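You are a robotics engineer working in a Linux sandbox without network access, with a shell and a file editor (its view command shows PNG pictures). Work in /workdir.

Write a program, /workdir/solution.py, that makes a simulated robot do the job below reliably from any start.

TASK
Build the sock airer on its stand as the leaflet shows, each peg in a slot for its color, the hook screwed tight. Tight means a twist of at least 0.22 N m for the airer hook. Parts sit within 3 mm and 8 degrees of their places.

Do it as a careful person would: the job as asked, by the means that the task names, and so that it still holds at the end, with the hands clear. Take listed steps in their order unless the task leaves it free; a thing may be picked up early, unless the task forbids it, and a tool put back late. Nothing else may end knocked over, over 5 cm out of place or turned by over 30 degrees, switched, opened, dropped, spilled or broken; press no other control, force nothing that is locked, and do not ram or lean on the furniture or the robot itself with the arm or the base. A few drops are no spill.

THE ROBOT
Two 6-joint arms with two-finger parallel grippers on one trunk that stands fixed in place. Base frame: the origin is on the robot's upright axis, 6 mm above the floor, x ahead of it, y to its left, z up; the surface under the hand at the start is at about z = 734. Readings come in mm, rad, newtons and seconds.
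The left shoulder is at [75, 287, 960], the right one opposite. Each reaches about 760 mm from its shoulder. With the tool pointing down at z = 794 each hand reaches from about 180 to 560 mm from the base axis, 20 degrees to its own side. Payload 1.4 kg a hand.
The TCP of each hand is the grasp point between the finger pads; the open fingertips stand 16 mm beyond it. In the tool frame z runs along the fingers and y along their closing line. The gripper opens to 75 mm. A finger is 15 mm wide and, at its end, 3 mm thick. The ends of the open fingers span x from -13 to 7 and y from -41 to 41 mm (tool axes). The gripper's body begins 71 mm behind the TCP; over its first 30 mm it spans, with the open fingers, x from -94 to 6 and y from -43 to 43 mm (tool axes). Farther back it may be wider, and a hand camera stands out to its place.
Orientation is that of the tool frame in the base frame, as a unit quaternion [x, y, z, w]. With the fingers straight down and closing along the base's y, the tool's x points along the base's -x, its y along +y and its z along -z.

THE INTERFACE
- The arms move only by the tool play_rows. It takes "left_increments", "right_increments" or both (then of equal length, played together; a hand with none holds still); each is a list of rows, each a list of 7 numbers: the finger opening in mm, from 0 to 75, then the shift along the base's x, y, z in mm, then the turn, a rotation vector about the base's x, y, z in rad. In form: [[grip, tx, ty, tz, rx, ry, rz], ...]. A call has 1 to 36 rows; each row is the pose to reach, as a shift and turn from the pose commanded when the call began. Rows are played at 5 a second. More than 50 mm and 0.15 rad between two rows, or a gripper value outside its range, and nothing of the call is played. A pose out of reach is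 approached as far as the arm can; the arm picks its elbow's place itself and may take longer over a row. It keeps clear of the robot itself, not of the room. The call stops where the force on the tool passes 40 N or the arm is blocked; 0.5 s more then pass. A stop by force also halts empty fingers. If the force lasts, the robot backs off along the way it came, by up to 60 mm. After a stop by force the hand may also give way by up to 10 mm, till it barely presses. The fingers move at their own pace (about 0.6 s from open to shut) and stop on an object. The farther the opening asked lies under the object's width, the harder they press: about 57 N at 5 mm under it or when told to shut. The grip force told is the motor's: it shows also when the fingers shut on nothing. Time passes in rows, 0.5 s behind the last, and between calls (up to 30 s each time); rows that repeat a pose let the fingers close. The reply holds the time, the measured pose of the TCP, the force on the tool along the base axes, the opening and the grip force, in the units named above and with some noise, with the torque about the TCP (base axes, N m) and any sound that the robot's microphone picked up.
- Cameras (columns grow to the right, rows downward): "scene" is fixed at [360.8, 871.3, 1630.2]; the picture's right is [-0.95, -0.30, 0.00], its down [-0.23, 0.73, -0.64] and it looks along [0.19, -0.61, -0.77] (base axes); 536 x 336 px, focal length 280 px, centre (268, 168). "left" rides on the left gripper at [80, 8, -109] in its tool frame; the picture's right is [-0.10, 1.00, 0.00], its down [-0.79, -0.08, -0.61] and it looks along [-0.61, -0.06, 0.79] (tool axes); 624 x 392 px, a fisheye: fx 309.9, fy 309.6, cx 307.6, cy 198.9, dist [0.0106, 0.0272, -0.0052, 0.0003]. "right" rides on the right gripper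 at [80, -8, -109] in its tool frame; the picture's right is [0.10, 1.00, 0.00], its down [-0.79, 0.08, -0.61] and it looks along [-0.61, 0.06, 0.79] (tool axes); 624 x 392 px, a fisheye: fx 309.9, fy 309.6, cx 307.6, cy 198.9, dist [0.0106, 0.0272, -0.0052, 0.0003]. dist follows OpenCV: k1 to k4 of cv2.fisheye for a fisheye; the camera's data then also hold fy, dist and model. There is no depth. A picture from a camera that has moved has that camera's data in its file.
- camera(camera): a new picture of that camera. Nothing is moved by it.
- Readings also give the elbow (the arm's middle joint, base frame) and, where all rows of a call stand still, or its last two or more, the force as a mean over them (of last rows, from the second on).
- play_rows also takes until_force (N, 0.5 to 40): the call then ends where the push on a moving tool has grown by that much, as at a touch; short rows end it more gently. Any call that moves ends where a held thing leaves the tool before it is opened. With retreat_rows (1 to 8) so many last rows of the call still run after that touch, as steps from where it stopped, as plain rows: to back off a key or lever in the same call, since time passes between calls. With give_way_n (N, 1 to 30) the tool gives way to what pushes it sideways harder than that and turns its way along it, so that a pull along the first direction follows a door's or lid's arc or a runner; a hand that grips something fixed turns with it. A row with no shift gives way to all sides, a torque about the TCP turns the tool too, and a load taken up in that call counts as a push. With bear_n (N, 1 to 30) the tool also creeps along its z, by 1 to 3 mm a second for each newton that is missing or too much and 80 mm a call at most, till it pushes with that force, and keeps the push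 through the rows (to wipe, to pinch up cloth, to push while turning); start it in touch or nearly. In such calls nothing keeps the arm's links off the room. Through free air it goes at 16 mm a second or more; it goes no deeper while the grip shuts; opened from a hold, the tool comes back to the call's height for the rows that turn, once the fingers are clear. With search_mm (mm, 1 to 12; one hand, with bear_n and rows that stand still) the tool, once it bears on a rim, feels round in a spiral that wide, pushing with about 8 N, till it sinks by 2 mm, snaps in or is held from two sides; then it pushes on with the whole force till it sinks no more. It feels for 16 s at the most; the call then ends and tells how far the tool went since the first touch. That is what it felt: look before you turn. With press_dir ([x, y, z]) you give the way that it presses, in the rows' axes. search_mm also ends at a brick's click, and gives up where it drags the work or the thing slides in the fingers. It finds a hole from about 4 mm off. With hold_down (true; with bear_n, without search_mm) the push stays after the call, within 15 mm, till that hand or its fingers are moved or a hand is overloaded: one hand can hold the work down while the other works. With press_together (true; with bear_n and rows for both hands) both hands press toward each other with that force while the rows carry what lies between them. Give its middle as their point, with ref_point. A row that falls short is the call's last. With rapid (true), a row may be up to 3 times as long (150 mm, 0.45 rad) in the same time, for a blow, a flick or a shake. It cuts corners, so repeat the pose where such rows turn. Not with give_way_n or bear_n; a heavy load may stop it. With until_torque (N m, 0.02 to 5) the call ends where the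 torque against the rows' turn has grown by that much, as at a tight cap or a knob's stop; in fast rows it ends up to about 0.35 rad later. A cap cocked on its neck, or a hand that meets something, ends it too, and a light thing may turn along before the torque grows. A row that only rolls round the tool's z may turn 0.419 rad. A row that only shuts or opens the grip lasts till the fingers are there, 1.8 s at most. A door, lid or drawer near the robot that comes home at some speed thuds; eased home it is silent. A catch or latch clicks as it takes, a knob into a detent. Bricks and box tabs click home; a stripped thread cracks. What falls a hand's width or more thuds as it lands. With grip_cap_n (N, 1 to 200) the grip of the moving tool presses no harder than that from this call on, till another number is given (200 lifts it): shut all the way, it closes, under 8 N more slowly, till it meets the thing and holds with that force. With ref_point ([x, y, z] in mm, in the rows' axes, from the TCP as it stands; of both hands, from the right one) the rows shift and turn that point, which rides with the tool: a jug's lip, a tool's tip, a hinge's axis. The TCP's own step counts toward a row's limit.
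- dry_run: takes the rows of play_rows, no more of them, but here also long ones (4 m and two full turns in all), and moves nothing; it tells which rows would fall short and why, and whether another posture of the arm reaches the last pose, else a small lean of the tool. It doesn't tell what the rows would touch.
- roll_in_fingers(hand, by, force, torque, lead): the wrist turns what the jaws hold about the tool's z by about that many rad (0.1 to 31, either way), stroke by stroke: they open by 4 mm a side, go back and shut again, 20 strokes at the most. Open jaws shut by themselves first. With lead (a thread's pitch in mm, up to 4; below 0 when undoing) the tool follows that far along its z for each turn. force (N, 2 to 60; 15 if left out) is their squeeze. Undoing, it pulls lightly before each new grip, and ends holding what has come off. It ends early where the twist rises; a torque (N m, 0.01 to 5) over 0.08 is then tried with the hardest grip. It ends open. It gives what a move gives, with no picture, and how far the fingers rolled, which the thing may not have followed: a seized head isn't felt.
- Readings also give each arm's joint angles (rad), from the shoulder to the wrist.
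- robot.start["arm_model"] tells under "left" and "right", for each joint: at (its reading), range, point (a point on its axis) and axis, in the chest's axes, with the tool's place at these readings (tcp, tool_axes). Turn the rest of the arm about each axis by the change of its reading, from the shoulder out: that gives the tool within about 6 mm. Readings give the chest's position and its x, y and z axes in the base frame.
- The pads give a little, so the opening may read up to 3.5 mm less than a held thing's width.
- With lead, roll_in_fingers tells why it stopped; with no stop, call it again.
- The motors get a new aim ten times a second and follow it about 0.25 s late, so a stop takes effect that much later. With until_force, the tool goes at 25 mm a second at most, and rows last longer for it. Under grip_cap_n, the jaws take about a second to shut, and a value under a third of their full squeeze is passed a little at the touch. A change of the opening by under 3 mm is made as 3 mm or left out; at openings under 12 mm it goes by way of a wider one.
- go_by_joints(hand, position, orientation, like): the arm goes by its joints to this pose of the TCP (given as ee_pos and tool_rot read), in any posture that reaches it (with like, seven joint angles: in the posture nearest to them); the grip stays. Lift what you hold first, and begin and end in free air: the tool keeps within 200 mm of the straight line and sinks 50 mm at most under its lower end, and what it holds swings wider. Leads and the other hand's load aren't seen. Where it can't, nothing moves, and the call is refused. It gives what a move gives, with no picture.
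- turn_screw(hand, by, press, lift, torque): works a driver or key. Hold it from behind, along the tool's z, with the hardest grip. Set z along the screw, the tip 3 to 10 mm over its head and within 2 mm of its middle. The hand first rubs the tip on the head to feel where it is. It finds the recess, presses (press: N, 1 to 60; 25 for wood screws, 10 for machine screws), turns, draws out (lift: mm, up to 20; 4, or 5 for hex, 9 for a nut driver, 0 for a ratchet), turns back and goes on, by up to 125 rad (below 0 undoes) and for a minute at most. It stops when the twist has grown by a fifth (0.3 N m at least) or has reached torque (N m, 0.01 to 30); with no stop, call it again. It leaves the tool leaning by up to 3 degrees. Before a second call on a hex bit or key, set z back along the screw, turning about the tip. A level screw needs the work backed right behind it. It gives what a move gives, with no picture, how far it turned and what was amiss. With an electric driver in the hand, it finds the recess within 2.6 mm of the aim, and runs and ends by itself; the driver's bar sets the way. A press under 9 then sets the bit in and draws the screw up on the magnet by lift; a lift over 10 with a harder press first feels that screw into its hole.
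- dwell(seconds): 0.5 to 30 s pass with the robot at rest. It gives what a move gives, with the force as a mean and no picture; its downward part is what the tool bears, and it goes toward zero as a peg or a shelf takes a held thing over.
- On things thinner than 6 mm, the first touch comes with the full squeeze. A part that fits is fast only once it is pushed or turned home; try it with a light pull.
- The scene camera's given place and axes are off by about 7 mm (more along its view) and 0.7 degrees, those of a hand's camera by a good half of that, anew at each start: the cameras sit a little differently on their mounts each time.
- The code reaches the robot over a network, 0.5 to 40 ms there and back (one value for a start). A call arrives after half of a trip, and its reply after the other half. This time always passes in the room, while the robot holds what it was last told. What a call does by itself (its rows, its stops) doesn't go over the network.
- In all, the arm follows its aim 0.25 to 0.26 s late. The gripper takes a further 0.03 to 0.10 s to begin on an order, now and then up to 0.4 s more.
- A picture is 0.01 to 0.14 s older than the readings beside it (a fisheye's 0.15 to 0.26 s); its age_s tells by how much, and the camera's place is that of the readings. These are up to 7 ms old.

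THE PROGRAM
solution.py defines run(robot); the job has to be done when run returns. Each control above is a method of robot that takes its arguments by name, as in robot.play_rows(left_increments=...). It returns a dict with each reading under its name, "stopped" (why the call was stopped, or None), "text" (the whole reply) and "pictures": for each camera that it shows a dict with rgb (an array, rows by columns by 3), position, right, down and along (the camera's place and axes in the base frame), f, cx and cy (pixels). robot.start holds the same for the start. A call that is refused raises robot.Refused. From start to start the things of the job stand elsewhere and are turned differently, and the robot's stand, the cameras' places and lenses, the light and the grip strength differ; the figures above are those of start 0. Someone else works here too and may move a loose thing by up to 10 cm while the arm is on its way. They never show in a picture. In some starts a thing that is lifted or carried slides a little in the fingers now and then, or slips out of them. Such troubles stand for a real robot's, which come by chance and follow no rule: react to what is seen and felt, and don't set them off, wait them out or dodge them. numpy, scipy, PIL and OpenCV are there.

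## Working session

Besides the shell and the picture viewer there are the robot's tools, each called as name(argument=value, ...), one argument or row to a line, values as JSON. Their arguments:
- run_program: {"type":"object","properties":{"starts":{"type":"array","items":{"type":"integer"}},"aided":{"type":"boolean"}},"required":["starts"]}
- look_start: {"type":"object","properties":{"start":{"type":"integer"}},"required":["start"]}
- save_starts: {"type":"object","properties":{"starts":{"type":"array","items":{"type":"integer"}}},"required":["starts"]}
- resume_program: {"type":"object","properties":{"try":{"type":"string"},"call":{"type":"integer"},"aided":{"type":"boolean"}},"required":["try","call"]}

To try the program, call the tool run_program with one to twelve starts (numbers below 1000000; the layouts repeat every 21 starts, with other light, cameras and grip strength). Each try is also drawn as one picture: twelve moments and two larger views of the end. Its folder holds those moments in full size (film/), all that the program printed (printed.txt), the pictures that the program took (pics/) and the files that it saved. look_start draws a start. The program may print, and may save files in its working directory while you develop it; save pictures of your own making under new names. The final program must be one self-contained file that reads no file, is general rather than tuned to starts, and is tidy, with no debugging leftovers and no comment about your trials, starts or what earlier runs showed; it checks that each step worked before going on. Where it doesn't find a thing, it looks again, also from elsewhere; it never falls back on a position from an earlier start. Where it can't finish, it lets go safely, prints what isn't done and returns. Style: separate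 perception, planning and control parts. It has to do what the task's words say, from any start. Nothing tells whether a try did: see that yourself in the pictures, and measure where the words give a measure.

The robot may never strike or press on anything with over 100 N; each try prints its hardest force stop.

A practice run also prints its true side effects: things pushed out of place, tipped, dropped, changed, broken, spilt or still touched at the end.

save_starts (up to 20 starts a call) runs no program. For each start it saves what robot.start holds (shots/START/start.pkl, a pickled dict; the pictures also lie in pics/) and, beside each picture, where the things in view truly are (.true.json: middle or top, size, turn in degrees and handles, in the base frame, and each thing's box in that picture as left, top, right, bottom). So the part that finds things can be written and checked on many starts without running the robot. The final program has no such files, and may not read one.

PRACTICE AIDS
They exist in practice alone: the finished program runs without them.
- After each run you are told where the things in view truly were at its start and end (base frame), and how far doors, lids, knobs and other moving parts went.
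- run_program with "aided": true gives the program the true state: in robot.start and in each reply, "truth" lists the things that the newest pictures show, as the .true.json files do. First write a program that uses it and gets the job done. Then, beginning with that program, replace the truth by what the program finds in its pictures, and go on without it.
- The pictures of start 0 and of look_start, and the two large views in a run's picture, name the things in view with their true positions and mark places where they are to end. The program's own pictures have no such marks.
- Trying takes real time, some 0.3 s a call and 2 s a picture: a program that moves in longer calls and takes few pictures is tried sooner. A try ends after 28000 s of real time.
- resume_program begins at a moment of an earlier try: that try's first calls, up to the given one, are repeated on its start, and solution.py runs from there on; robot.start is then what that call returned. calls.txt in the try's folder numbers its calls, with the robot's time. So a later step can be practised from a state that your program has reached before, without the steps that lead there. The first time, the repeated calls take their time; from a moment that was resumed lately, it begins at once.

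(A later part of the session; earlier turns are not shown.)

```bash
cd /workdir && cat src/e_world.py
```

```text
# =============================================================================
# Perception 2: one Kalman filter over the arms' errors, the kit's scale and every body's pose.
# =============================================================================

PIXEL_SIGMA = 0.5
FULL_WEIGHT_EDGES = 40


def sigmas(x, y, z, roll, pitch, yaw):
    return np.array([x, y, z, roll * DEG, pitch * DEG, yaw * DEG])


@dataclass(eq=False)
class Body:
    """A thing whose pose is kept relative to its parent: the table (None), another body or an arm."""
    name: str
    shape: Shape
    block: slice
    parent: object = None
    local: np.ndarray = None
    sigma: np.ndarray = None
    last_place: np.ndarray = None

    @property
    def root(self):
        return self.parent.root if isinstance(self.parent, Body) else self


@dataclass
class Posture:
    """What an arm reads, and the way each joint last went."""
    q: np.ndarray
    last_way: np.ndarray
    gap: float


@dataclass
class View:
    arm: Arm
    posture: Posture
    picture: Picture
    support: dict = field(default_factory=dict)


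class World:
    SCALE, HEIGHT = 2 * len(ERROR_SIGMA), 2 * len(ERROR_SIGMA) + 1

    def __init__(self, start, table_guess):
        n = len(ERROR_SIGMA)
        self.arms = {side: Arm(start, side) for side in HANDS}
        self.blocks = {self.arms[side]: slice(k * n, (k + 1) * n) for k, side in enumerate(HANDS)}
        self.postures, self.last_seen_from = {}, {}
        self.bodies = []
        self.sigma = np.r_[ERROR_SIGMA, ERROR_SIGMA, 0.06, 10.0]
        self.cov = np.diag(self.sigma ** 2)
        self.set_state(np.r_[np.zeros(2 * n), 1.0, table_guess])

    def set_state(self, x):
        self.x = x
        self.scale, self.table = x[self.SCALE], x[self.HEIGHT]
        for arm, block in self.blocks.items():
            arm.errors = x[block]

    # ----- bodies

    def declare(self, name, shape):
        """A body that has no place yet."""
        body = Body(name, shape, slice(len(self.x), len(self.x) + 6))
        self.set_state(np.r_[self.x, np.zeros(6)])
        self.cov = np.pad(self.cov, (0, 6))
        return body

    def attach(self, body, parent, local, sigma):
        """Gives a body a new place, forgetting what was known of the old one."""
        body.parent, body.local, body.sigma = parent, np.array(local), sigma
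        self.cov[body.block] = 0
        self.cov[:, body.block] = 0
        self.loosen(body, sigma)
        if body not in self.bodies:
            self.bodies.append(body)

    def loosen(self, body, sigma):
        self.cov[body.block, body.block] += np.diag(sigma ** 2)

    def lose(self, body):
        if body in self.bodies:
            body.last_place = self.pose_of(body)[:3, 3]
            self.bodies.remove(body)

    def local_pose(self, body):
        d = self.x[body.block]
        return body.local @ pose(d[:3], rot(d[3:]))

    def sized(self, t):
        return pose(t[:3, 3] * self.scale, t[:3, :3])

    def tool(self, arm):
        posture = self.postures[arm]
        return arm.true_tool(posture.q, posture.last_way)

    def pose_of(self, body):
        return self.placed(body.parent, self.local_pose(body))

    def local_to(self, parent, t):
        """A pose in the world as one relative to a parent."""
        if parent is None:
            return shifted(t, -Z * self.table)
        if isinstance(parent, Arm):
            return inv(self.tool(parent)) @ t
        t = inv(self.pose_of(parent)) @ t
        return pose(t[:3, 3] / self.scale, t[:3, :3])

    def placed(self, parent, local):
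        if parent is None:
            return shifted(local, Z * self.table)
        if isinstance(parent, Arm):
            return self.tool(parent) @ local
        return self.pose_of(parent) @ self.sized(local)

    def solid(self, body):
        return body.shape, self.pose_of(body), self.scale

    def camera(self, view):
        return view.arm.true_tool(view.posture.q, view.posture.last_way) @ view.arm.mount()

    # ----- how things move with the state: rows are a twist about the world's origin, and growth

    @staticmethod
    def twist_at(point):
        return np.block([[np.eye(3), skew(point)], [np.zeros((3, 3)), np.eye(3)]])

    def arm_motion(self, arm, posture, with_mount):
        def place(errors):
            t = arm.true_tool(posture.q, posture.last_way, errors)
            return t @ arm.mount(errors) if with_mount else t

        here = place(arm.errors)
        steps = place(arm.errors + 1e-5 * np.eye(len(ERROR_SIGMA)))
        spin = steps[:, :3, :3] @ here[:3, :3].T
        motion = np.zeros((7, len(self.x)))
        motion[:6, self.blocks[arm]] = self.twist_at(here[:3, 3]) @ np.c_[
            steps[:, :3, 3] - here[:3, 3], spin[:, 2, 1], spin[:, 0, 2], spin[:, 1, 0]].T * 1e5
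        return motion

    def body_motion(self, body, tool_motions):
        t = self.pose_of(body)
        if isinstance(body.parent, Body):
            motion = self.body_motion(body.parent, tool_motions)
        else:
            motion = np.zeros((7, len(self.x)))
            if body.parent is None:
                motion[2, self.HEIGHT] = 1
            else:
                if body.parent not in tool_motions:
                    tool_motions[body.parent] = self.arm_motion(body.parent, self.postures[body.parent], False)
                motion += tool_motions[body.parent]
            motion[:3, self.SCALE], motion[6, self.SCALE] = -t[:3, 3] / self.scale, 1 / self.scale
        motion[:6, body.block] = self.twist_at(t[:3, 3]) @ np.kron(np.eye(2), t[:3, :3])
        return motion

    def relative_motions(self, view, bodies):
        camera, tools = self.arm_motion(view.arm, view.posture, True), {}
        return {body: self.body_motion(body, tools) - camera for body in bodies}

    # ----- measuring

    def arrive(self, view):
        """What an arm's error model doesn't explain changes as the arm goes elsewhere."""
        before = self.last_seen_from.get(view.arm)
        self.last_seen_from[view.arm] = view.posture.q
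        if before is not None:
            distance = norm(view.posture.q - before)
            kept = math.exp(-distance / 0.6 - min(0.08, 40 * distance))
            block = np.arange(len(self.x))[self.blocks[view.arm]][DRIFT]
            self.x[block] *= kept
            self.cov[block] *= kept
            self.cov[:, block] *= kept
            self.cov[block, block] += (1 - kept ** 2) * ERROR_SIGMA[DRIFT] ** 2

    def doubt(self, arm):
        """Allows for an error of the arm that its model doesn't foresee."""
        block = np.arange(len(self.x))[self.blocks[arm]][DRIFT]
        self.cov[block, block] += 30 * ERROR_SIGMA[DRIFT] ** 2

    def uncertainty(self, arm, q):
        """How far the tool may be from where it is thought to be in this posture."""
        motion = self.twist_at(-arm.fk(q)[:3, 3]) @ self.arm_motion(arm, Posture(q, 0, 0), False)[:6]
        return math.sqrt(np.trace(motion[:3] @ self.cov @ motion[:3].T))

    def residuals(self, view, body, edges):
        """How far found edges lie from the model's, and how that goes with the body's motion."""
        camera, lens = self.camera(view), view.picture.lens
        points = apply(self.pose_of(body), edges.point * self.scale)
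        seen = apply(inv(camera), points)
        miss = ((edges.pixel - lens.project(seen)) * edges.normal).sum(1) - edges.rounding
        gain = np.einsum('ni,nij->nj', edges.normal, lens.jacobian(seen)) @ camera[:3, :3].T
        return miss, np.c_[gain, np.cross(points, gain), (points * gain).sum(1)]

    def solve(self, view, matches, prior, spreads):
        """Moves the state to the best fit of prior and edges; returns the information in the edges."""
        motions = self.relative_motions(view, matches)
        information = np.zeros_like(self.cov)
        for spread in spreads:
            information, pull = np.zeros_like(self.cov), np.zeros(len(self.x))
            for body, edges in matches.items():
                miss, gain = self.residuals(view, body, edges)
                weight = 1 / (1 + (miss / (2 * spread)) ** 2) ** 2
                weight *= min(1, FULL_WEIGHT_EDGES / (weight.sum() + 1e-9)) / spread ** 2
                used = np.flatnonzero(np.any(motions[body], axis=0))
                rows = gain @ motions[body][:, used]
                information[np.ix_(used, used)] += rows.T @ (rows * weight[:, None])
                pull[used] += rows.T @ (weight * miss)
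            self.move_to_best(prior, information, pull)
        return information

    def move_to_best(self, prior, information, pull):
        pull = pull + information @ (self.x - prior)
        self.set_state(prior + self.cov @ np.linalg.solve(np.eye(len(prior)) + information @ self.cov, pull))

    def commit(self, information):
        cov = np.linalg.solve(np.eye(len(self.x)) + self.cov @ information, self.cov)
        self.cov = (cov + cov.T) / 2
        for body in self.bodies:
            body.local = self.local_pose(body)
            self.x[body.block] = 0

    def fit_points(self, view, body, points, pixels, spread):
        """Fits points of a body, in its own frame, to where they show."""
        n, prior = len(points), self.x.copy()
        edges = Edges(np.tile(points, (2, 1)), np.zeros((2 * n, 3)), np.tile(pixels, (2, 1)), np.repeat(np.eye(2), n, 0),
                      np.zeros(2 * n), np.zeros((2 * n, 3)))
        for factor in (30, 8, 2, 1):
            information = self.solve(view, {body: edges}, prior, [factor * spread])
        self.commit(information)

    def fit_fingers(self, view):
        """Finds how the camera sits on the gripper from the outline of the open fingers."""
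        picture, arm, prior = view.picture, view.arm, self.x.copy()
        outlines = [finger_outline(side, view.posture.gap)[4:-11] for side in (-1, 1)]
        points = np.concatenate([(outline[1:] + outline[:-1]) / 2 for outline in outlines])
        steps = np.concatenate([side * np.diff(outline, axis=0) for side, outline in zip((-1, 1), outlines)])
        block = np.arange(len(prior))[self.blocks[arm]][MOUNT]
        picture.free = np.ones_like(picture.free)
        for reach in (20, 12, 6, 3, 2):
            mount = arm.mount()
            pixel = picture.lens.project(apply(inv(mount), points))
            along = unit(picture.lens.project(apply(inv(mount), points + 0.1 * steps)) - pixel)
            edges = picture.find_edges(Edges(points, steps, pixel, along[:, ::-1] * (1, -1), np.zeros(len(points)),
                                             np.tile((0.6, 0, 0), (len(points), 1))), reach)
            seen = apply(inv(mount), edges.point)
            miss = ((edges.pixel - picture.lens.project(seen)) * edges.normal).sum(1)
            gain = -np.einsum('ni,nij->nj', edges.normal, picture.lens.jacobian(seen)) @ mount[:3, :3].T
            rows = np.zeros((len(miss), len(prior)))
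            rows[:, block] = np.c_[gain, np.cross(edges.point - mount[:3, 3], gain)]
            weight = 0.2 / (1 + (miss / (reach / 2)) ** 2) ** 2
            information = rows.T @ (rows * weight[:, None])
            self.move_to_best(prior, information, rows.T @ (weight * miss))
        self.commit(information)
        picture.mask_gripper(arm.mount(), view.posture.gap)

    def fit(self, view, bodies=None, reaches=(7, 3.5, 2)):
        """Fits the model's edges to a picture. A body that doesn't show as expected is left out."""
        bodies = list(self.bodies if bodies is None else bodies)
        prior, picture = self.x.copy(), view.picture
        while True:
            for reach in reaches:
                camera, solids = self.camera(view), {body: self.solid(body) for body in self.bodies}
                expected = {body: picture.predict_edges(camera, solids[body], solids.values()) for body in bodies}
                expected = {body: edges for body, edges in expected.items() if len(edges.point) >= 6}
                matches = {body: picture.find_edges(edges, reach) for body, edges in expected.items()}
                information = self.solve(view, matches, prior, [max(PIXEL_SIGMA, reach / k) for k in (2.5, 4, 7)])
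            for body, edges in matches.items():
                view.support[body] = Support.of(expected[body], edges.pick(np.abs(self.residuals(view, body, edges)[0]) < 1.2))
            bodies = [body for body in matches if view.support[body].share > 0.4]
            if len(bodies) == len(matches):
                return self.commit(information)
            self.set_state(prior.copy())

    def save(self):
        return self.x.copy(), self.cov.copy(), [(body, body.parent, body.local) for body in self.bodies]

    def restore(self, saved):
        x, cov, places = saved
        self.set_state(x.copy())
        self.cov = cov.copy()
        self.bodies = [body for body, _, _ in places]
        for body, parent, local in places:
            body.parent, body.local = parent, local

    def start_over(self):
        """Keeps the estimates as starting values but forgets how sure they were."""
        sigma = np.r_[self.sigma, np.zeros(len(self.x) - len(self.sigma))]
        for body in self.bodies:
            sigma[body.block] = body.sigma
        self.cov = np.diag(sigma ** 2)

    def anchor(self, body):
        """Pins the frame to the table and to a body that doesn't move."""
        information = np.zeros_like(self.cov)
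        for k, sigma in ((self.HEIGHT, 0.01), (body.block.start, 0.01), (body.block.start + 1, 0.01), (body.block.start + 5, 1e-4)):
            information[k, k] = sigma ** -2
        self.commit(information)


@dataclass
class Support:
    """How many edges of a body should show in a picture, and what share of them does; also for its crosswise edges alone."""
    count: int = 0
    share: float = 0.0
    cross_count: int = 0
    cross_share: float = 0.0

    @staticmethod
    def of(expected, found):
        cross, cross_found = (int((np.abs(edges.tangent[:, 0]) < 0.7).sum()) for edges in (expected, found))
        return Support(len(expected.point), len(found.point) / len(expected.point), cross, cross_found / max(cross, 1))

    @staticmethod
    def pooled(supports):
        count, cross = sum(s.count for s in supports), sum(s.cross_count for s in supports)
        return Support(count, sum(s.count * s.share for s in supports) / max(count, 1),
                       cross, sum(s.cross_count * s.cross_share for s in supports) / max(cross, 1))

    @property
    def good(self):
        return self.share > 0.55 and (self.cross_share > 0.45 or self.cross_count < 5)
```

```bash
cd /workdir && cat exp.py ed.py dev.py dry.sh t46.py l2.sh lg.sh; ls
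```

```text
import sys
sys.path.insert(0,'/workdir')
from harness import *
globals().update({k:v for k,v in A.__dict__.items() if not k.startswith('_') and k!='run'})
U=np.r_[1,1,1,DEG,DEG,DEG]
def verbose(rob):
    play=Hand.play
    def play2(h,aims,**k):
        t=h.reply['time_s'];r=play(h,aims,**k);log('   play',rob.calls,len(aims),'%.1fs'%(h.reply['time_s']-t),'tool',h.tool[:3,3],'f',h.exerted([0,1,2]),'tw %.2f/%.2f'%(h.twist,-h.reply[h.side+'_ft_torque'][2]),'F',np.array(h.reply[h.side+'_ft_force']),'gap',h.gap,k or '',r or '');return r
    Hand.play=play2
def sub(f,a,b):
    f='/workdir/src/'+[n for n in __import__('os').listdir('/workdir/src') if n.startswith(f+'_')][0] if len(f)==1 else f
    s=open(f).read();assert s.count(a)==1,(f,a,s.count(a));open(f,'w').write(s.replace(a,b))
def cut(f,a,b,new):
    f='/workdir/src/'+[n for n in __import__('os').listdir('/workdir/src') if n.startswith(f+'_')][0] if len(f)==1 else f
    s=open(f).read();assert s.count(a)==1,(f,a,s.count(a));i=s.index(a);j=s.index(b,i) if b else len(s);open(f,'w').write(s[:i]+new+s[j:])
import glob,pickle,time,sys
def build(parts='abcdefghijklm'):
    return '\n\n'.join(open(f).read().rstrip()+'\n' for f in sorted(glob.glob('/workdir/src/*.py')) if f.split('/')[-1][0] in parts)
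#!/bin/bash
(timeout 550 python3 t46.py 0 1 2 3 4 5 6 7 8 9 10 > v/a.txt 2>&1 & timeout 550 python3 t46.py 11 12 13 14 15 16 17 18 19 20 > v/b.txt 2>&1; wait); cat v/a.txt v/b.txt | sed 's/pe\([0-9]\)/\1/g' | cut -c1-${1:-330}
"""offline dry run of the plans, with teleporting hands"""
from t20 import *
import sys,traceback
class Dry(Builder):
    def take(s,h,leg):
        b=leg.source.body;s.world.postures[h.arm]=Posture(h.arm.readings_for(shifted(leg.source.place,Z*leg.source.lift)@leg.grasp),np.zeros(6),leg.width)
        s.world.attach(b,h.arm,inv(leg.grasp),np.zeros(6));h.held,h.held_width=b,leg.width;h.grip=leg.width
        s.out.append(h.side[0]+b.name[:2]+'%d'%(np.degrees(np.arccos(-(leg.source.place@leg.grasp)[2,2]))+.5)+('x' if b in s.pegs and leg.width>19*s.world.scale else ''))
    def put(s,h,g):
        if not find_way(h.arm,h.q,h.arm.readings_for(shifted(g.place,Z*g.lift)@inv(h.held.local)),s.space(),s.balls(h)): s.out[-1]+='NOWAY'
    def let_go(s,h,g):
        b,h.held=h.held,None
        s.out[-1]+='_' if g.parent is None else 'R' if g.parent is s.rack else 'T%d'%(g.turn/DEG) if g.turn else '^%.1f'%g.cost if g.cost else ''
        s.world.attach(b,g.parent,settled(b.shape,s.world.scale,g.local) if g.parent is None else g.local if g.turn else g.rest,SEATED)
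    def drag(s,b,way):
        p=plan_touch(list(s.hands),s.space(),top_points(*s.world.solid(b)),way);s.out.append('DRAG%s(%d,%d)%s'%(b.name[:2],*way[:2],p[0].side[0] if p else 'NO'))
        if p: b.local=shifted(b.local,way)
        return bool(p)
    def stroke(s,h,g,w,lo,hi):
        s.out.append('screw %s%d/%d'%(h.side[0],np.degrees(np.arccos(-g[2,2])),(hi-lo)/DEG));s.hook.local=HOOK_SEAT@flat_pose((0,0,0),s.yaw);h.rise=lambda *a:None;return True
    def confirm(s,*a): pass
if __name__=='__main__':
  if len(sys.argv)!=2: A.note=lambda *a:None
  for k in map(int,sys.argv[1:] or range(21)):
    J,W=layout(k,Dry);table(J);J.out=[];J.yaw=k;t=time.time()
    for name,step in J.steps()[1:]:
        try: step();J.out.append('|')
        except Stuck as e: J.out.append('STUCK %s'%e)
    print(k,'%.0fs'%(time.time()-t),*J.out,flush=True)
#!/bin/bash
# notes only, plus BAD looks
/workdir/lg.sh $1 ${2:-0} ${3:-99999} ${4:-150} | grep -v "^ play\|^ truth\|^ grip True [0-3]\.\|^ gave\|^ loop" | awk '$1!="look" || $4=="BAD"'
#!/bin/bash
# lg.sh run from to
f=$(ls -d /workdir/runs/$1*|head -1)/log.txt
awk -v a=${2:-0} -v b=${3:-99999} '{ if ($1=="play"||$1=="look"||$1=="call") n=$2; if (n>=a && n<=b) print }' $f | sed 's/  */ /g; s/\[ /[/g; s/array//g; s/ \]/]/g' | cut -c1-${4:-190}
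__pycache__
ba.pkl
ba.py
dbg.py
dev.py
drops.py
dry.sh
dry2.sh
e.py
ed.py
exp.py
geo.py
harness.py
kinfit.py
kinfit2.py
kinfit3.py
l2.sh
lay.py
lg.sh
lib0.py
meas.py
mont.py
ns.py
off.py
pics
runs
sfm.py
shots
sol_dev1.py
sol_full.py
sol_peg1.py
solution.py
src
src_034
src_037
src_040
src_v1
start0
t1.py
t10.py
t11.py
t12.py
t13.py
t14.py
t15.py
t16.py
t17.py
t18.py
t19.py
t2.py
t20.py
t21.py
t22.py
t23.py
t24.py
t25.py
t26.py
t27.py
t28.py
t29.py
t3.out
t3.py
t30.py
t31.py
t32.py
t33.py
t4.py
t40.py
t41.py
t42.py
t43.py
t44.py
t45.py
t46.py
t47.py
t48.py
t49.py
t5.py
t50.py
t51.py
t52.py
t53.py
t54.py
t55.py
t56.py
t57.py
t58.py
t6.py
t7.py
t8.py
t9.py
v
w0.pkl
```

```bash
cd /workdir && cat harness.py dbg.py drops.py t20.py t51.py t58.py; cat t57.py | head -60
```

```text
"""development only"""
import sys,os,time,pickle,io,types,glob
os.environ['OMP_NUM_THREADS']='1';os.environ['OPENBLAS_NUM_THREADS']='1'
import numpy as np,cv2
np.set_printoptions(precision=1,suppress=True,linewidth=200)
A=types.ModuleType('airer');sys.modules['airer']=A
for f in sorted(glob.glob('/workdir/src/*.py')): exec(compile(open(f).read(),f,'exec'),A.__dict__)
SH={'BAR':A.BAR,'SPINE':A.SPINE,'COVER':A.COVER,'STAND':A.STAND,'RACK':A.RACK,'HOOK':A.HOOK,**{'P%d'%k:v for k,v in A.PEGS.items()}}
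class Rob:
    def __init__(s,robot,calls=0): s.truth=None;s.r=robot;s.start=robot.start;s.Refused=robot.Refused;s.calls=calls;s.last=robot.start
    def __getattr__(s,n):
        def f(**k):
            s.calls+=1;r=getattr(s.r,n)(**k)
            if n!='camera': s.last=r
            if n=='camera': s.pic=r['pictures'][k['camera']];s.truth=r.get('truth')
            extra=[l for l in r['text'].split('\n') if not l.startswith(('time_s','left_','right_','chest')) and l.strip() and 'joints allow' not in l and not l.startswith('stops so far')]
            if n!='camera' and (r.get('stopped') or extra): log('  call',s.calls,n,r.get('stopped'),' | '.join(extra)[:300])
            return r
        return f
LOG=open('log.txt','a') if os.getcwd()!='/workdir' else sys.stdout
def log(*a): print(*a,file=LOG,flush=True)
def dump(obj,path,light=False):
    class P(pickle.Pickler):
        def persistent_id(s,o):
            if isinstance(o,A.Shape): return [k for k,v in SH.items() if v is o][0]
            if isinstance(o,Rob): return 'robot'
            if light and isinstance(o,A.TopView): return 'none'
    P(open(path,'wb')).dump(obj)
def load(path,robot=None):
    class U(pickle.Unpickler):
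        def persistent_load(s,k): return robot if k=='robot' else SH.get(k)
    return U(open(path,'rb')).load()
def overlay(W,view,rgb,zoom=2):
    im=cv2.resize(rgb[...,::-1],None,fx=zoom,fy=zoom,interpolation=cv2.INTER_CUBIC);c=W.camera(view);sol={b:W.solid(b) for b in W.bodies}
    for b in W.bodies:
        e=view.picture.predict_edges(c,sol[b],sol.values());s=view.support.get(b)
        col=(0,0,255) if s is None or not s.good else (255,0,255) if isinstance(b.parent,A.Arm) else (0,160,0)
        for p in e.pixel: cv2.circle(im,tuple((((p+0.5)*zoom-0.5)*8).astype(int)),9,col,-1,cv2.LINE_AA,3)
    return im
NAMES={'spine':'airer spine','cross bar':'cross bar','cover strip':'cover strip','peg':'peg','hook':'hook','stand':'stand'}
def versus(W,truth):
    if isinstance(truth,dict): truth=truth.get('things',[])
    out=[];pegs=[]
    for b in W.bodies:
        c=A.apply(W.pose_of(b),W.scale*(b.shape.low+b.shape.high)/2)
        T=[t for t in truth if NAMES.get(b.name,'?') in t['name'] and 'centre' in t]
        if not T: continue
        t=min(T,key=lambda t:A.norm(c-t['centre']));d=c-t['centre']
        if A.norm(d)>25: continue
        if b.name=='peg' and b.parent is not None and getattr(b.parent,'name','')=='rack': pegs.append(d);continue
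        out.append('%s%s%s'%(b.name[:5],'*' if isinstance(b.parent,A.Arm) else '',d))
    return ' '.join(out)+(' rackpegs%s'%np.mean(pegs,0) if pegs else '')
def install(job,rob):
    os.makedirs('dbg',exist_ok=True);look=A.Scout.look;observe=A.Scout.observe;state={}
    def look2(J,h):
        v=look(J,h);W=J.world
        if J.top is not None: dump((W,v.arm,v.posture,dict(rob.pic,truth=rob.truth)),'dbg/%04d.pkl'%rob.calls);state['before']={b:A.inv(W.camera(v))@W.pose_of(b) for b in W.bodies}
        return v
    def observe2(J,h,*bodies,**k):
        r=observe(J,h,*bodies,**k);W=J.world;v=h.view;before=state['before']
        cv2.imwrite('dbg/%04d.jpg'%rob.calls,overlay(W,v,rob.pic['rgb']),[1,88])
        log('  look',rob.calls,v.arm.side[0],'' if r else 'BAD','%.2f'%A.Support.pooled(v.support.values()).share,' '.join('%s%s:%d/%.2f/%d/%.2f d%.1f'%(b.name[:5],'*' if isinstance(b.parent,A.Arm) else '',s.count,s.share,s.cross_count,s.cross_share,A.norm(A.difference(A.inv(W.camera(v))@W.pose_of(b),before[b])[:3])) for b,s in v.support.items() if b in W.bodies and (b in bodies or isinstance(b.parent,A.Arm) or (not s.good and s.count>25 and b.name!='peg'))))
        if rob.truth: log('    truth',versus(W,rob.truth))
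        return r
    A.Scout.look=look2;A.Scout.observe=observe2
A.note=log
def checkpoint(job,rob,name):
    dump((job,rob.calls),'ck_%s.pkl'%name);log('checkpoint',name,'call',rob.calls,'cpu %.0f'%time.process_time())
def begin(robot,cls,ck=None):
    rob=Rob(robot)
    if ck: job,rob.calls=load(ck,rob)
    else: job=cls(rob)
    install(job,rob);return job,rob
from harness import *
globals().update({k:v for k,v in A.__dict__.items() if not k.startswith('_') and k!='run'})
from mont import mont
U=np.r_[1,1,1,DEG,DEG,DEG]
def snap(run,n):
    W,arm,post,pic=load((glob.glob(f'/workdir/runs/{run}/dbg/{n:04d}.pkl')+glob.glob(f'/workdir/runs/{run}*/dbg/{n:04d}.pkl'))[0])
    return W,View(arm,post,Picture(pic,arm.mount(),post.gap)),pic['rgb']
def resid(W,v,rgb,box,zoom=4,gain=6):
    im=cv2.resize(rgb[...,::-1],None,fx=zoom,fy=zoom,interpolation=cv2.INTER_CUBIC);c=W.camera(v);sol={b:W.solid(b) for b in W.bodies}
    for b in W.bodies:
        e=v.picture.find_edges(v.picture.predict_edges(c,sol[b],sol.values()),2.5)
        if not len(e.point): continue
        m=W.residuals(v,b,e)[0];p0=e.pixel-m[:,None]*e.normal
        for p,n,r in zip(p0,e.normal,m):
            P=lambda x:tuple((((x+0.5)*zoom-0.5)*8).astype(int))
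            cv2.line(im,P(p),P(p+n*r*gain),(0,0,255),1,cv2.LINE_AA,3);cv2.circle(im,P(p),10,(255,0,0),-1,cv2.LINE_AA,3)
    return im[box[1]*zoom:box[3]*zoom,box[0]*zoom:box[2]*zoom]
from exp import *
import traceback
def drop_test(J,rob,plan,seed=0):
    W=J.world;rng=np.random.default_rng(seed)
    for kind,where in plan:
        loose=[p for p in J.pegs if J.knows(p) and p.parent is J.rack]
        b={'peg':loose[rng.integers(len(loose))],'bar':J.bars[rng.integers(3)],'cover':J.cover,'spine':J.spine,'hook':J.hook}[kind]
        if not J.knows(b): continue
        goals=(lambda:[s for s in J.spare_slots() if s.parent is J.rack]) if kind=='peg' else lambda:J.stops(b,[np.eye(3) if kind!='hook' else lying(HOOK,70*DEG)])
        def deliver(hand,goal):
            del J.deliver
            for _ in range(400):
                p={'rack':apply(W.pose_of(J.rack),np.r_[rng.uniform(-90,90,2),0]),'stand':apply(W.pose_of(J.stand),np.r_[rng.uniform(-70,70,2),0]),'frame':apply(W.pose_of(J.stand),np.r_[rng.uniform(-120,120,2),0]),'table':apply(J.bench(),np.r_[rng.uniform(-300,-120),rng.uniform(-100,60),0])}[where]
                t=W.pose_of(b);t=nudged(t,np.r_[(p-t[:3,3])[:2],W.table+(185 if kind=='peg' else 135)-t[2,3],Z*rng.uniform(-1.5,1.5)])@inv(b.local)
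                if np.isfinite(strain(hand.arm,t[None]))[0] and J.space().clearance(t,J.balls(hand))>15: J.go(hand,hand.arm.readings_for(t));break
            hand.held=None;W.lose(b);hand.set_grip(hand.held_width+8);raise Trouble('dropped %s over %s %s'%(kind,where,b.last_place))
        J.deliver=deliver
        try: J.insist(lambda:J.advance([b],goals),7);A.print('recovered')
        except Stuck as e: A.print('STUCK',e);J.empty_hands()
        except Exception: log(traceback.format_exc());print('exc');J.empty_hands()
        J.__dict__.pop('deliver',0)
from lay import *
def table(J):
    W=J.world;b=J.bench()
    J.top=TopView([],W.table);kit=np.vstack([apply(t,shape_balls(sh,s)[:,:3]) for sh,t,s in map(W.solid,W.bodies)]);kit=apply(inv(b),kit)
    J.table_top=J.top.region(apply(b,corners((kit[:,0].min()-80,min(-222,kit[:,1].min()-20),0),(640,max(130,kit[:,1].max()+15),1))))
if __name__=='__main__':
  for k in map(int,sys.argv[1:]):
    J,W=layout(k,Builder);table(J);t=time.time();print(k,[b.name for b in W.bodies if b.name not in('peg','stand','rack') and J.in_the_way(b)])
    for b in J.bars:
        if J.in_the_way(b): J.route([b],J.seats(J.stand,SPINE_SEAT@BAR_SEATS[0],33),True)
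    if J.in_the_way(J.cover): J.route([J.cover],J.seats(J.stand,SPINE_SEAT@COVER_SEAT,21),True)
    legs=J.route([J.hook],J.standing_stops(J.hook));print(time.time()-t)
    for l in legs or []: print([np.degrees(np.arccos(-(s.place@l.grasp)[2,2])).round() for s in (l.source,l.goal)],np.degrees(np.arccos(l.goal.local[2,2])))
"""crops about the peg nearest the tool: size run:n ..."""
from dbg import *
import sys
size=float(sys.argv[1]);ims=[]
for a in sys.argv[2:]:
    run,n=a.split(':');ov=n.endswith('o');n=int(n.rstrip('o'));W,v,rgb=snap(run+'/../'+run if 0 else run,n);c=W.camera(v);tool=W.tool(v.arm)
    b=min((b for b in W.bodies if b.name=='peg'),key=lambda b:norm((W.pose_of(b)-tool)[:2,3]));p=apply(W.pose_of(b),-Z*25 if isinstance(b.parent,Arm) else Z*10)
    s=apply(inv(c),p);uv=v.picture.lens.project(s);r=size/norm(s)*310/2
    k=390/(2*r);src=overlay(W,v,rgb,4) if ov else rgb[...,::-1];z=4 if ov else 1
    im=cv2.warpAffine(src,np.array([[k/z,0,195-k*uv[0]],[0,k/z,195-k*uv[1]]]),(390,390),flags=cv2.INTER_CUBIC);cv2.putText(im,a[4:],(3,14),0,0.5,(0,0,255),1);ims.append(im)
mont(ims,'v/m.png',4)
import re,sys,glob,numpy as np
for run in sys.argv[1:]:
  seq=None;print(run)
  for l in open(glob.glob(f'/workdir/runs/{run}/log.txt')[0]):
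    if l.startswith('entry'): seq=[]
    m=re.match(r'\s+play (\d+) .*tool \[(.*?)\] f \[(.*?)\] tw',l)
    if m and seq is not None: seq.append((int(m[1]),np.array(m[2].split(),float),np.array(m[3].split(),float)))
    m=re.match(r'left (\S+) at',l)
    if m and seq:
        z0=seq[-1][1][2]-float(m[1]);print(seq[0][0],seq[0][1][:2].round(),' '.join('%.0f:%.0f/%.0f'%(t[2]-z0,-f[2],np.hypot(*f[:2])) for _,t,f in seq));seq=None
from t54 import *
src=open('t56.py').read();arm=D[0][0];exec(src[src.index('def pts'):src.index('PB,PO')]);x=np.load('v/scx.npy')
for run,n,dz,F in (('041_start2',577,-67,(9.2,0.3,-16.6)),('041_start0',1234,-50,(2.5,-.4,-5.8)),('041_start0',1234,-60,(4,-.8,-26))):
  W,v,_=snap(run,n);a=v.arm;q=a.ik(shifted(a.fk(v.posture.q),Z*dz));print(np.degrees(q),a.fk(q)[:3,3])
  for f in (0,1):
    aim=q+a.lead_for(q,np.array(F)*f);e=dist(*pts(aim[None]),x)[0];print('  ',f,np.degrees(aim),a.fk(aim)[:3,3],'%.0f'%e.min(),np.unravel_index(e.argmin(),e.shape))
for a,out in D:
  for kind,p,t in out:
    m=re.search(r"\(row (\d+): the arm would meet the robot's body",t)
    if m:
        q=p[int(m[1])-1]
        if -5<q[0]/DEG<30 and abs(q[4]/DEG-90)<25 and abs(q[5]/DEG)<35 and arm.fk(q)[2,2]>-0.9: print(np.degrees(q).round(),arm.fk(q)[:3,3],apply(arm.fk(q),(85,8,-122)))
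print('park',dist(*pts(posture_at(arm,65*DEG,270,1030,8*DEG)[None]),x).min())
```

```bash
cd /workdir && cat src/d_pictures.py src/f_detect.py | head -330
```

```text
# =============================================================================
# Perception 1: pictures, and the edges in them that a model of the scene predicts.
# =============================================================================

# Colours of top faces against a white table, by material.
COLOURS = np.array([(1.0, 1.0, 1.0), (0.98, 0.84, 0.52), (0.56, 0.37, 0.24), (0.40, 0.41, 0.47), (0.7, 0.7, 0.7),
                    (1.0, 0.88, 0.33), (0.26, 0.45, 0.80), (0.76, 0.22, 0.18), (0.36, 0.68, 0.43)])
GAMMA = 1.7
SIDE_SHADE = 0.68
LIGHTNESS_WEIGHT = 0.55


def features(rgb):
    """Log lightness, yellowness and redness."""
    r, g, b = np.moveaxis(np.maximum(rgb, 0) + 0.05, -1, 0)
    return np.stack([LIGHTNESS_WEIGHT * np.log((r + g + b) / 3), np.log((r + g) / (2 * b)), np.log(r / g)], -1)


class Lens:
    def __init__(self, data):
        self.f = np.array([data['f'], data.get('fy', data['f'])])
        self.centre = np.array([data['cx'], data['cy']])
        self.k = np.array(data['dist'])
        self.size = np.array(data['rgb'].shape[1::-1])

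    def bend(self, t):
        k, t2 = self.k, t * t
        return (t * (1 + t2 * (k[0] + t2 * (k[1] + t2 * (k[2] + t2 * k[3])))),
                1 + t2 * (3 * k[0] + t2 * (5 * k[1] + t2 * (7 * k[2] + 9 * t2 * k[3]))))

    def project(self, p):
        r = np.hypot(p[..., 0], p[..., 1]) + 1e-9
        return self.centre + self.f * p[..., :2] * (self.bend(np.arctan2(r, p[..., 2]))[0] / r)[..., None]

    def jacobian(self, p):
        """Pixels per mm along the camera's axes: (n, 2, 3)."""
        return np.stack([self.project(p + 0.05 * e) - self.project(p - 0.05 * e) for e in np.eye(3)], -1) * 10

    def rays(self, uv):
        xy = (np.asarray(uv, float) - self.centre) / self.f
        r = np.linalg.norm(xy, axis=-1) + 1e-9
        t = r.copy()
        for _ in range(5):
            value, slope = self.bend(t)
            t = t - (value - r) / slope
        return np.concatenate([xy * (np.sin(t) / r)[..., None], np.cos(t)[..., None]], -1)


def cast(solids, origin, rays):
    """First hits of rays on (shape, pose, scale) solids: distance, material, how far the face looks up."""
    depth = np.full(len(rays), np.inf)
    material = np.full(len(rays), TABLE)
    up = np.ones(len(rays))
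    for shape, t, scale in solids:
        o = (origin - t[:3, 3]) @ t[:3, :3] / scale
        d = rays @ t[:3, :3] / scale + 1e-12
        a, b = (shape.low - o) / d, (shape.high - o) / d
        near = np.flatnonzero(np.maximum(np.minimum(a, b).max(1), 0) < np.maximum(a, b).min(1))
        if not len(near):
            continue
        normals = shape.planes[..., :3]
        rate = np.einsum('skc,nc->nsk', normals, d[near]) + 1e-12
        crossing = -(normals @ o + shape.planes[..., 3]) / rate
        entries = np.where(rate < 0, crossing, -np.inf)
        enter = entries.max(2)
        enter[(enter > np.where(rate > 0, crossing, np.inf).min(2)) | (enter < 0)] = np.inf
        rows, piece = np.arange(len(near)), enter.argmin(1)
        closer = enter[rows, piece] < depth[near]
        rows, piece, near = rows[closer], piece[closer], near[closer]
        depth[near], material[near] = enter[rows, piece], shape.material[piece]
        up[near] = np.abs(normals[piece, entries[rows, piece].argmax(1)] @ t[2, :3])
    return depth, material, up


@dataclass
class Edges:
    """Edge samples of one body in one picture. Point and tangent are in the body's frame."""
    point: np.ndarray
    tangent: np.ndarray
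    pixel: np.ndarray
    normal: np.ndarray
    rounding: np.ndarray
    contrast: np.ndarray

    def pick(self, keep):
        return Edges(*(values[keep] for values in vars(self).values()))


class Picture:
    def __init__(self, data, mount, gap):
        self.lens = Lens(data)
        rgb = data['rgb'].astype(np.float32)
        self.mask_gripper(mount, gap)
        some = rgb[::4, ::4][self.free[::4, ::4]]
        paleness = some.min(1)
        low, high = np.percentile(paleness, (65, 95))
        self.rgb = rgb / np.median(some[(paleness >= low) & (paleness <= high)], axis=0).astype(np.float32)
        self.light = self.rgb ** GAMMA
        self.features = features(cv2.GaussianBlur(self.rgb, (0, 0), 0.6)).astype(np.float32)

    def mask_gripper(self, mount, gap, margin=2):
        width, height = self.lens.size
        hidden = np.zeros((height, width), np.uint8)
        rail = self.lens.project(apply(inv(mount), np.linspace((8, -64, -59), (8, 64, -59), 12)))
        outlines = [self.lens.project(apply(inv(mount), finger_outline(side, gap))) for side in (-1, 1)]
        for outline in outlines + [np.r_[rail, [(rail[-1, 0], height), (rail[0, 0], height)]]]:
            cv2.fillPoly(hidden, [outline.round().astype(np.int32)], 1)
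        v, u = np.mgrid[:height, :width]
        in_lens = np.hypot(u - self.lens.centre[0], v - self.lens.centre[1]) < 1.12 * self.lens.f[0]
        self.free = in_lens & (cv2.dilate(hidden, np.ones((2 * margin + 1,) * 2, np.uint8)) == 0)

    def is_free(self, uv):
        inside = np.all((uv > 2) & (uv < self.lens.size - 3), axis=-1)
        u, v = np.moveaxis(np.where(inside[..., None], uv, 0).round().astype(int), -1, 0)
        return inside & self.free[v, u]

    @staticmethod
    def sample(image, uv):
        return cv2.remap(image, uv.astype(np.float32), None, cv2.INTER_LINEAR, borderMode=cv2.BORDER_REPLICATE)

    def predict_edges(self, camera, solid, solids):
        """The edges of a body that show from this camera pose, with the contrast to expect across them."""
        shape, t, scale = solid
        e = shape.edges
        to_camera = inv(camera) @ t
        p = apply(to_camera, e[:, :3] * scale)
        tangent, face_a, face_b = (e[:, k:k + 3] @ to_camera[:3, :3].T for k in (3, 6, 9))
        view = unit(p)
        front_a, front_b = -(face_a * view).sum(1), -(face_b * view).sum(1)
        is_hole, radius = e[:, 12] < 0, np.maximum(e[:, 12], 0)
        crease = (front_a > 0) & (front_b > 0)
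        keep = np.where(is_hole, front_a > 0.25, np.maximum(front_a, front_b) > 0.02) & ~(crease & (radius > 0))
        keep &= (view[:, 2] > 0.3) & (np.abs((tangent * view).sum(1)) < 0.97) & self.is_free(self.lens.project(p))
        index = np.flatnonzero(keep)
        p, tangent, face_a, face_b, view, is_hole, radius = (
            v[index] for v in (p, tangent, face_a, face_b, view, is_hole, radius))
        across = unit(np.cross(tangent, view))
        across *= np.where((across * (face_a + face_b)).sum(1) < 0, -1, 1)[:, None]
        jacobian = self.lens.jacobian(p)
        along = unit(np.einsum('nij,nj->ni', jacobian, tangent))
        normal = np.c_[-along[:, 1], along[:, 0]]
        gain = np.einsum('ni,nij,nj->n', normal, jacobian, across)
        normal *= np.sign(gain)[:, None]
        rounding = np.abs(gain) * radius * scale
        pixel = self.lens.project(p) + normal * rounding[:, None]

        distance = np.linalg.norm(p, axis=1)
        offsets = np.stack([-1.6 - 0.5 * rounding, 1.6 + 0.5 * rounding, 0 * rounding - 0.05], 1)
        rays = self.lens.rays(pixel[:, None] + offsets[..., None] * normal[:, None]).reshape(-1, 3)
        depth, material, up = (v.reshape(-1, 3) for v in cast(solids, camera[:3, 3], rays @ camera[:3, :3].T))
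        colour = COLOURS[material[:, :2]] * (SIDE_SHADE + (1 - SIDE_SHADE) * up[:, :2])[..., None]
        contrast = features(colour[:, 1]) - features(colour[:, 0])
        inward = np.sign(np.einsum('ni,nij,nj->n', normal, jacobian, face_b))
        contrast[is_hole] = np.outer(inward[is_hole], (-0.4, 0, 0))
        seen = (depth[:, 2] > distance - 2.5 - 3 * radius) & (depth[:, :2].min(1) > distance - 14)
        seen &= (material[:, :2] != STEEL).all(1) & (material[:, :2] == e[index, 13:14]).any(1)
        seen &= np.linalg.norm(contrast, axis=1) > 0.1
        return Edges(e[index, :3], e[index, 3:6], pixel, normal, rounding, contrast).pick(seen)

    def find_edges(self, edges, reach):
        """Moves each predicted edge onto the best step of the expected kind within `reach` pixels."""
        if not len(edges.point):
            return edges
        steps = np.arange(-2 * int(reach + 3.5), 2 * int(reach + 3.5) + 1) / 2
        uv = edges.pixel[:, None] + steps[:, None] * edges.normal[:, None]
        size = np.linalg.norm(edges.contrast, axis=1)
        profile = np.einsum('nkc,nc->nk', self.sample(self.features, uv), edges.contrast / size[:, None])
        rise = np.zeros_like(profile)
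        rise[:, 2:-2] = (profile[:, 4:] - profile[:, :-4]) / size[:, None]
        peak = (rise >= np.roll(rise, 1, 1)) & (rise > np.roll(rise, -1, 1)) & (rise > 0.22) & (np.abs(steps) <= reach)
        score = np.where(peak & self.is_free(uv), np.minimum(rise, 0.8) * np.exp(-0.7 * (steps / reach) ** 2), 0)
        best = score.argmax(1)
        found = score.max(1) > 0
        edges, offset = edges.pick(found), steps[best[found]]
        if not len(offset):
            return edges
        near = np.arange(-4, 5) / 2
        for _ in range(2):
            rgb = self.sample(self.light, edges.pixel[:, None] + (offset[:, None] + near)[..., None] * edges.normal[:, None])
            step = rgb[:, -2:].mean(1) - rgb[:, :2].mean(1)
            slope = np.maximum(np.einsum('nkc,nc->nk', np.diff(rgb, axis=1), step), 0) ** 2 + 1e-12
            offset = offset + slope @ (near[1:] - 0.25) / slope.sum(1)
        edges.pixel = edges.pixel + offset[:, None] * edges.normal
        return edges


# =============================================================================
# Perception 3: finding things of which nothing is known yet.
# =============================================================================

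def colour_masks(picture):
    _, yellowness, redness = np.moveaxis(picture.features, -1, 0)
    bright = picture.rgb.max(2) > 0.25
    masks = {YELLOW: (yellowness > 0.3) & (redness < 0.25) & (redness > -0.08),
             BLUE: (yellowness < -0.27) & (redness < -0.12),
             RED: redness > 0.42,
             GREEN: (redness < -0.25) & (yellowness > -0.15)}
    return {colour: mask & picture.free & (bright | (colour == GREEN)) for colour, mask in masks.items()}


def blobs(picture, camera, height, colours, sizes, usable=True):
    """Patches of a colour whose size, at this height, is within the given range: colour, pixel, place."""
    found, masks = [], colour_masks(picture)
    for colour in colours:
        mask = cv2.morphologyEx((masks[colour] & usable).astype(np.uint8), cv2.MORPH_OPEN, np.ones((3, 3), np.uint8))
        _, _, stats, centres = cv2.connectedComponentsWithStats(mask)
        for area, pixel in zip(stats[1:, 4], centres[1:]):
            ray = camera[:3, :3] @ picture.lens.rays(pixel)
            distance = (height - camera[2, 3]) / min(ray[2], -1e-3)
            if area >= 15 and sizes[0] < math.sqrt(area) * distance / picture.lens.f[0] < sizes[1]:
                found.append((colour, pixel, camera[:3, 3] + distance * ray))
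    return found


def find_rack(picture, camera, table):
    """Matches the pattern of peg caps. Returns the rack's pose on the table, cap centres in its frame, and their pixels."""
    caps = np.array([slot + Z * CAP[2] / 2 for slot, _ in RACK_SLOTS])
    found = blobs(picture, camera, table + caps[0, 2], PEGS, (12, 32))
    if len(found) < 7:
        return None
    model, seen = caps[:, 0] + 1j * caps[:, 1], np.array([complex(*place[:2]) for _, _, place in found])
    alike = np.array([colour for _, colour in RACK_SLOTS])[:, None] == [colour for colour, _, _ in found]
    best = (6, None)
    for (a, i), (b, j) in itertools.combinations(np.argwhere(alike), 2):
        if not 0 < abs(model[a] - model[b]) < 120:
            continue
        turn = (seen[i] - seen[j]) / (model[a] - model[b])
        if 0.75 < abs(turn) < 1.35:
            origin = seen[i] - turn * model[a]
            distance = np.where(alike, np.abs((origin + turn * model)[:, None] - seen), np.inf)
            score = np.maximum(0, 1 - (distance.min(1) / 22) ** 2).sum()
            if score > best[0]:
                best = score, (origin, turn, distance)
    if best[1] is None:
        return None
    origin, turn, distance = best[1]
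    matched = distance.min(1) < 18
    pixels = np.array([pixel for _, pixel, _ in found])[distance.argmin(1)]
    return flat_pose((origin.real, origin.imag, 0), np.angle(turn)), caps[matched], pixels[matched]


def material_odds(picture):
    """For each pixel, how much it looks like table, wood, the brown strip, the dark stand or the green knob."""
    lightness, yellowness, redness = np.moveaxis(picture.features, -1, 0)

    def within(value, low, high, soft):
        return np.clip(np.minimum(value - low, high - value) / soft + 0.5, 0, 1)

    return {TABLE: within(lightness, -0.2, 1, 0.1) * within(yellowness, -0.13, 0.13, 0.08) * within(redness, -0.07, 0.07, 0.04),
            WOOD: within(lightness, -0.42, 1, 0.1) * within(yellowness, 0.2, 1.2, 0.1) * within(redness, 0.03, 0.27, 0.05),
            BROWN: within(lightness, -0.9, -0.2, 0.1) * within(yellowness, 0.15, 1.2, 0.1) * within(redness, 0.2, 0.7, 0.08),
            DARK: within(lightness, -2, -0.3, 0.1) * within(yellowness, -0.3, 0.12, 0.08) * within(redness, -0.14, 0.1, 0.05),
            GREEN: within(yellowness, -0.15, 0.8, 0.1) * within(redness, -1.2, -0.22, 0.1)}


def silhouette(picture, camera, solids, skip=None):
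    covered = np.zeros(picture.free.shape, np.uint8)
    for shape, t, scale in solids:
        for piece, material in zip(shape.pieces, shape.material):
            if material == skip:
                continue
            points = apply(inv(camera) @ t, scale * (piece if len(piece) > 8 else (piece[:, None] + piece).reshape(-1, 3) / 2))
            if points[:, 2].min() > 0:
                cv2.fillConvexPoly(covered, cv2.convexHull((8 * picture.lens.project(points)).round().astype(np.int32)), 1, shift=3)
    return covered


@dataclass
class Sight:
    """A picture, where it was taken from, and its pixels that no known thing covers."""
    picture: Picture
    camera: np.ndarray
    usable: np.ndarray

    @staticmethod
    def of(world, view, without=()):
        camera = world.camera(view)
        covered = silhouette(view.picture, camera, [world.solid(body) for body in world.bodies if body not in without])
        return Sight(view.picture, camera, view.picture.free & (cv2.dilate(covered, np.ones((3, 3), np.uint8)) == 0))

    def pixels(self, points):
        return self.picture.lens.project(apply(inv(self.camera), points))

    def shows(self, points):
        uv = self.pixels(points)
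        free = self.picture.is_free(uv)
        u, v = np.moveaxis(np.where(free[..., None], uv, 0).round().astype(int), -1, 0)
        return free & self.usable[v, u]

    def likeness(self, solids, colour):
        """For each solid, how well its outline agrees with the patch of this colour that it lies on."""
        masks = [silhouette(self.picture, self.camera, [solid], STEEL) for solid in solids]
        x, y, w, h = cv2.boundingRect(np.bitwise_or.reduce(masks))
        window = np.s_[y:y + h, x:x + w]
        usable = self.usable[window]
        patch = colour_masks(self.picture)[colour][window] & usable
        masks = np.array([mask[window] > 0 for mask in masks]) & usable
        return ((masks & patch).sum((1, 2)) + 1) / ((masks | patch).sum((1, 2)) + 10)

    def wire_contrast(self, places, scale):
        """For each pose of the hook, how much a thin line stands out where its wire would be."""
        wire = scale * np.concatenate([np.linspace(a, b, 3, endpoint=False) for a, b in zip(WIRE[:-1], WIRE[1:])])
        points = np.array([apply(t, wire) for t in places])
        across = unit(np.cross(np.gradient(points, axis=1), points - self.camera[:3, 3]))
        left, a, b, c, right = (self.picture.sample(self.picture.features, self.pixels(points + d * across))
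                                for d in (-4.5, -1.1, 0, 1.1, 4.5))
        contrast = np.mean([np.minimum(*(np.linalg.norm(v - side, axis=-1) for side in (left, right))) for v in (a, b, c)], 0)
        contrast = np.clip(contrast - 0.7 * np.linalg.norm(left - right, axis=-1), 0, 0.1)
        return (np.sqrt(contrast) * self.shows(points)).mean(1)

    def hole_contrast(self, places, scale):
        """For each pose of the hook, whether the knob's hole shows dark where it should."""
        points = np.array([apply(t, scale * np.r_[ring(2, 0, 6), ring(9, 0, 6)]) for t in places])
        lightness = self.picture.sample(self.picture.features, self.pixels(points))[..., 0]
        facing = np.array([t[:3, 2] @ unit(t[:3, 3] - self.camera[:3, 3]) for t in places])
        darkness = np.median(lightness[:, 6:], axis=1) - lightness[:, :6].min(1)
        return np.clip(darkness - 0.12, -0.12, 0.12) * np.clip(3 * facing - 0.6, 0, 1)


def resting(shape, scale, r, xy):
    """The pose on the table with this attitude and with the first piece's middle over xy."""
    points = scale * np.vstack(shape.pieces) @ r.T
    return pose(np.r_[xy - (scale * r @ shape.pieces[0].mean(0))[:2], -points[:, 2].min()], r)


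def lying(shape, roll):
    """The attitude in which a thing that is rolled so lies on its first piece and on its far end, which points along x."""
    way = np.sign(shape.pieces[-1][:, 2].mean() - shape.pieces[0][:, 2].mean())
    r = turns(1, way * (90 + np.arange(20)) * DEG) @ rot(Z * roll)
    head, tail = ((np.vstack(pieces) @ r[:, 2].T).min(0) for pieces in (shape.pieces[:1], shape.pieces[1:]))
```

```bash
cd /workdir && grep -h -B4 -A6 "out of reach" runs/041_start0/log.txt runs/041_start2/log.txt | grep -v truth | sed 's/  */ /g' | cut -c1-330 | head -70; ls runs | tail -12; du -sh runs; df -h /workdir | tail -1
```

```text
 play 1243 5 1.6s tool [460. 225. 876.1] f [ 4.9 -0.9 -20.4] tw 0.07/-0.00 F [-6.9 1.4 21.6] gap 14.8 
 play 1244 5 1.5s tool [454.5 226. 867. ] f [ 4. -0.8 -26.1] tw 0.10/-0.00 F [-7.5 1.7 28.5] gap 14.8 
left 7.4 at 26.1 N
 play 1245 9 2.3s tool [460.1 225.4 876.8] f [ 2.5 -0.4 -5.8] tw 0.03/-0.09 F [-4.1 -0.5 7.4] gap 14.8 
 call 1246 play_rows None left hand out of reach, approached as far as the arm can: row 1 (row 1: the arm can't take that pose from this posture; short by 0.0 mm and 0.052 rad)
PRINT 1246 Trying again: out of reach
 play 1247 4 1.3s tool [451.2 226.8 890.5] f [-11.4 1.9 15.2] tw 0.00/0.01 F [-1.2 0.9 -2.4] gap 26.8 
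route peg 4.8 [('left', '52', 'w16', array([13.9, 0. , 17.8]), array([697. , 192.4, 861.5]), 2.8333333333333335)]
 play 1248 3 1.4s tool [448.7 229.9 861.1] f [-16.3 2.4 15.1] tw 0.06/-0.01 F [ 2.2 -1.7 -1. ] gap 26.8 
 look 1249 l BAD 0.75 peg:48/0.10/36/0.14 d2.4
PRINT 1249 Trying again: the peg is not where it was
--
 play 584 4 1.3s tool [358.8 251.5 881. ] f [ 0.5 0.1 -3.2] tw 0.01/-0.07 F [ 0. -0.4 3.4] gap 14.4 
 play 585 3 1.1s tool [358.5 251.4 868.2] f [ 1.1 0.1 -4.5] tw 0.02/-0.05 F [ 2. -0.8 2.9] gap 14.4 
 play 586 3 1.2s tool [358.2 251. 855. ] f [ 0.6 0.2 -5.2] tw -0.05/-0.00 F [1.6 0.8 2.8] gap 14.4 
 play 587 3 1.1s tool [358.2 250.3 849.7] f [ 9.2 0.3 -16.6] tw -0.10/-0.01 F [-12. 1.7 20.5] gap 14.4 
 call 588 play_rows None left hand out of reach, approached as far as the arm can: row 2 (row 2: the arm would meet the robot's body; short by 8.0 mm and 0.035 rad)
PRINT 588 Trying again: out of reach
 play 589 4 1.3s tool [355.6 251.5 868.4] f [-11.5 0. 15.7] tw 0.01/-0.04 F [ 7.2 -0.8 -5.2] gap 14.4 
route peg 1.6 [('left', '44', 'w14', array([-11.3, -0.6, 15.7]), array([371.9, 251.9, 837.1]), 0.0)]
 play 590 6 1.8s tool [322.2 258.3 907.1] f [ 6.8 -0.2 0.1] tw -0.04/-0.04 F [-1.7 -0.7 9. ] gap 14.4 
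 look 591 l 0.76 stand:58/0.36/33/0.61 d4.8 cross:92/0.68/45/0.49 d1.8
 grip True 4.6 px [-2.1 0.2 2.1 -0.3 -2.2 0.2]
038_start1
039_start1
039_start13
039_start2
040_start1
040_start2
041_start0
041_start2
041_start25
041_start27
042_start0
042_start1
4.6G	runs
/dev/vda        252G  6.2G   75G   8% /
```

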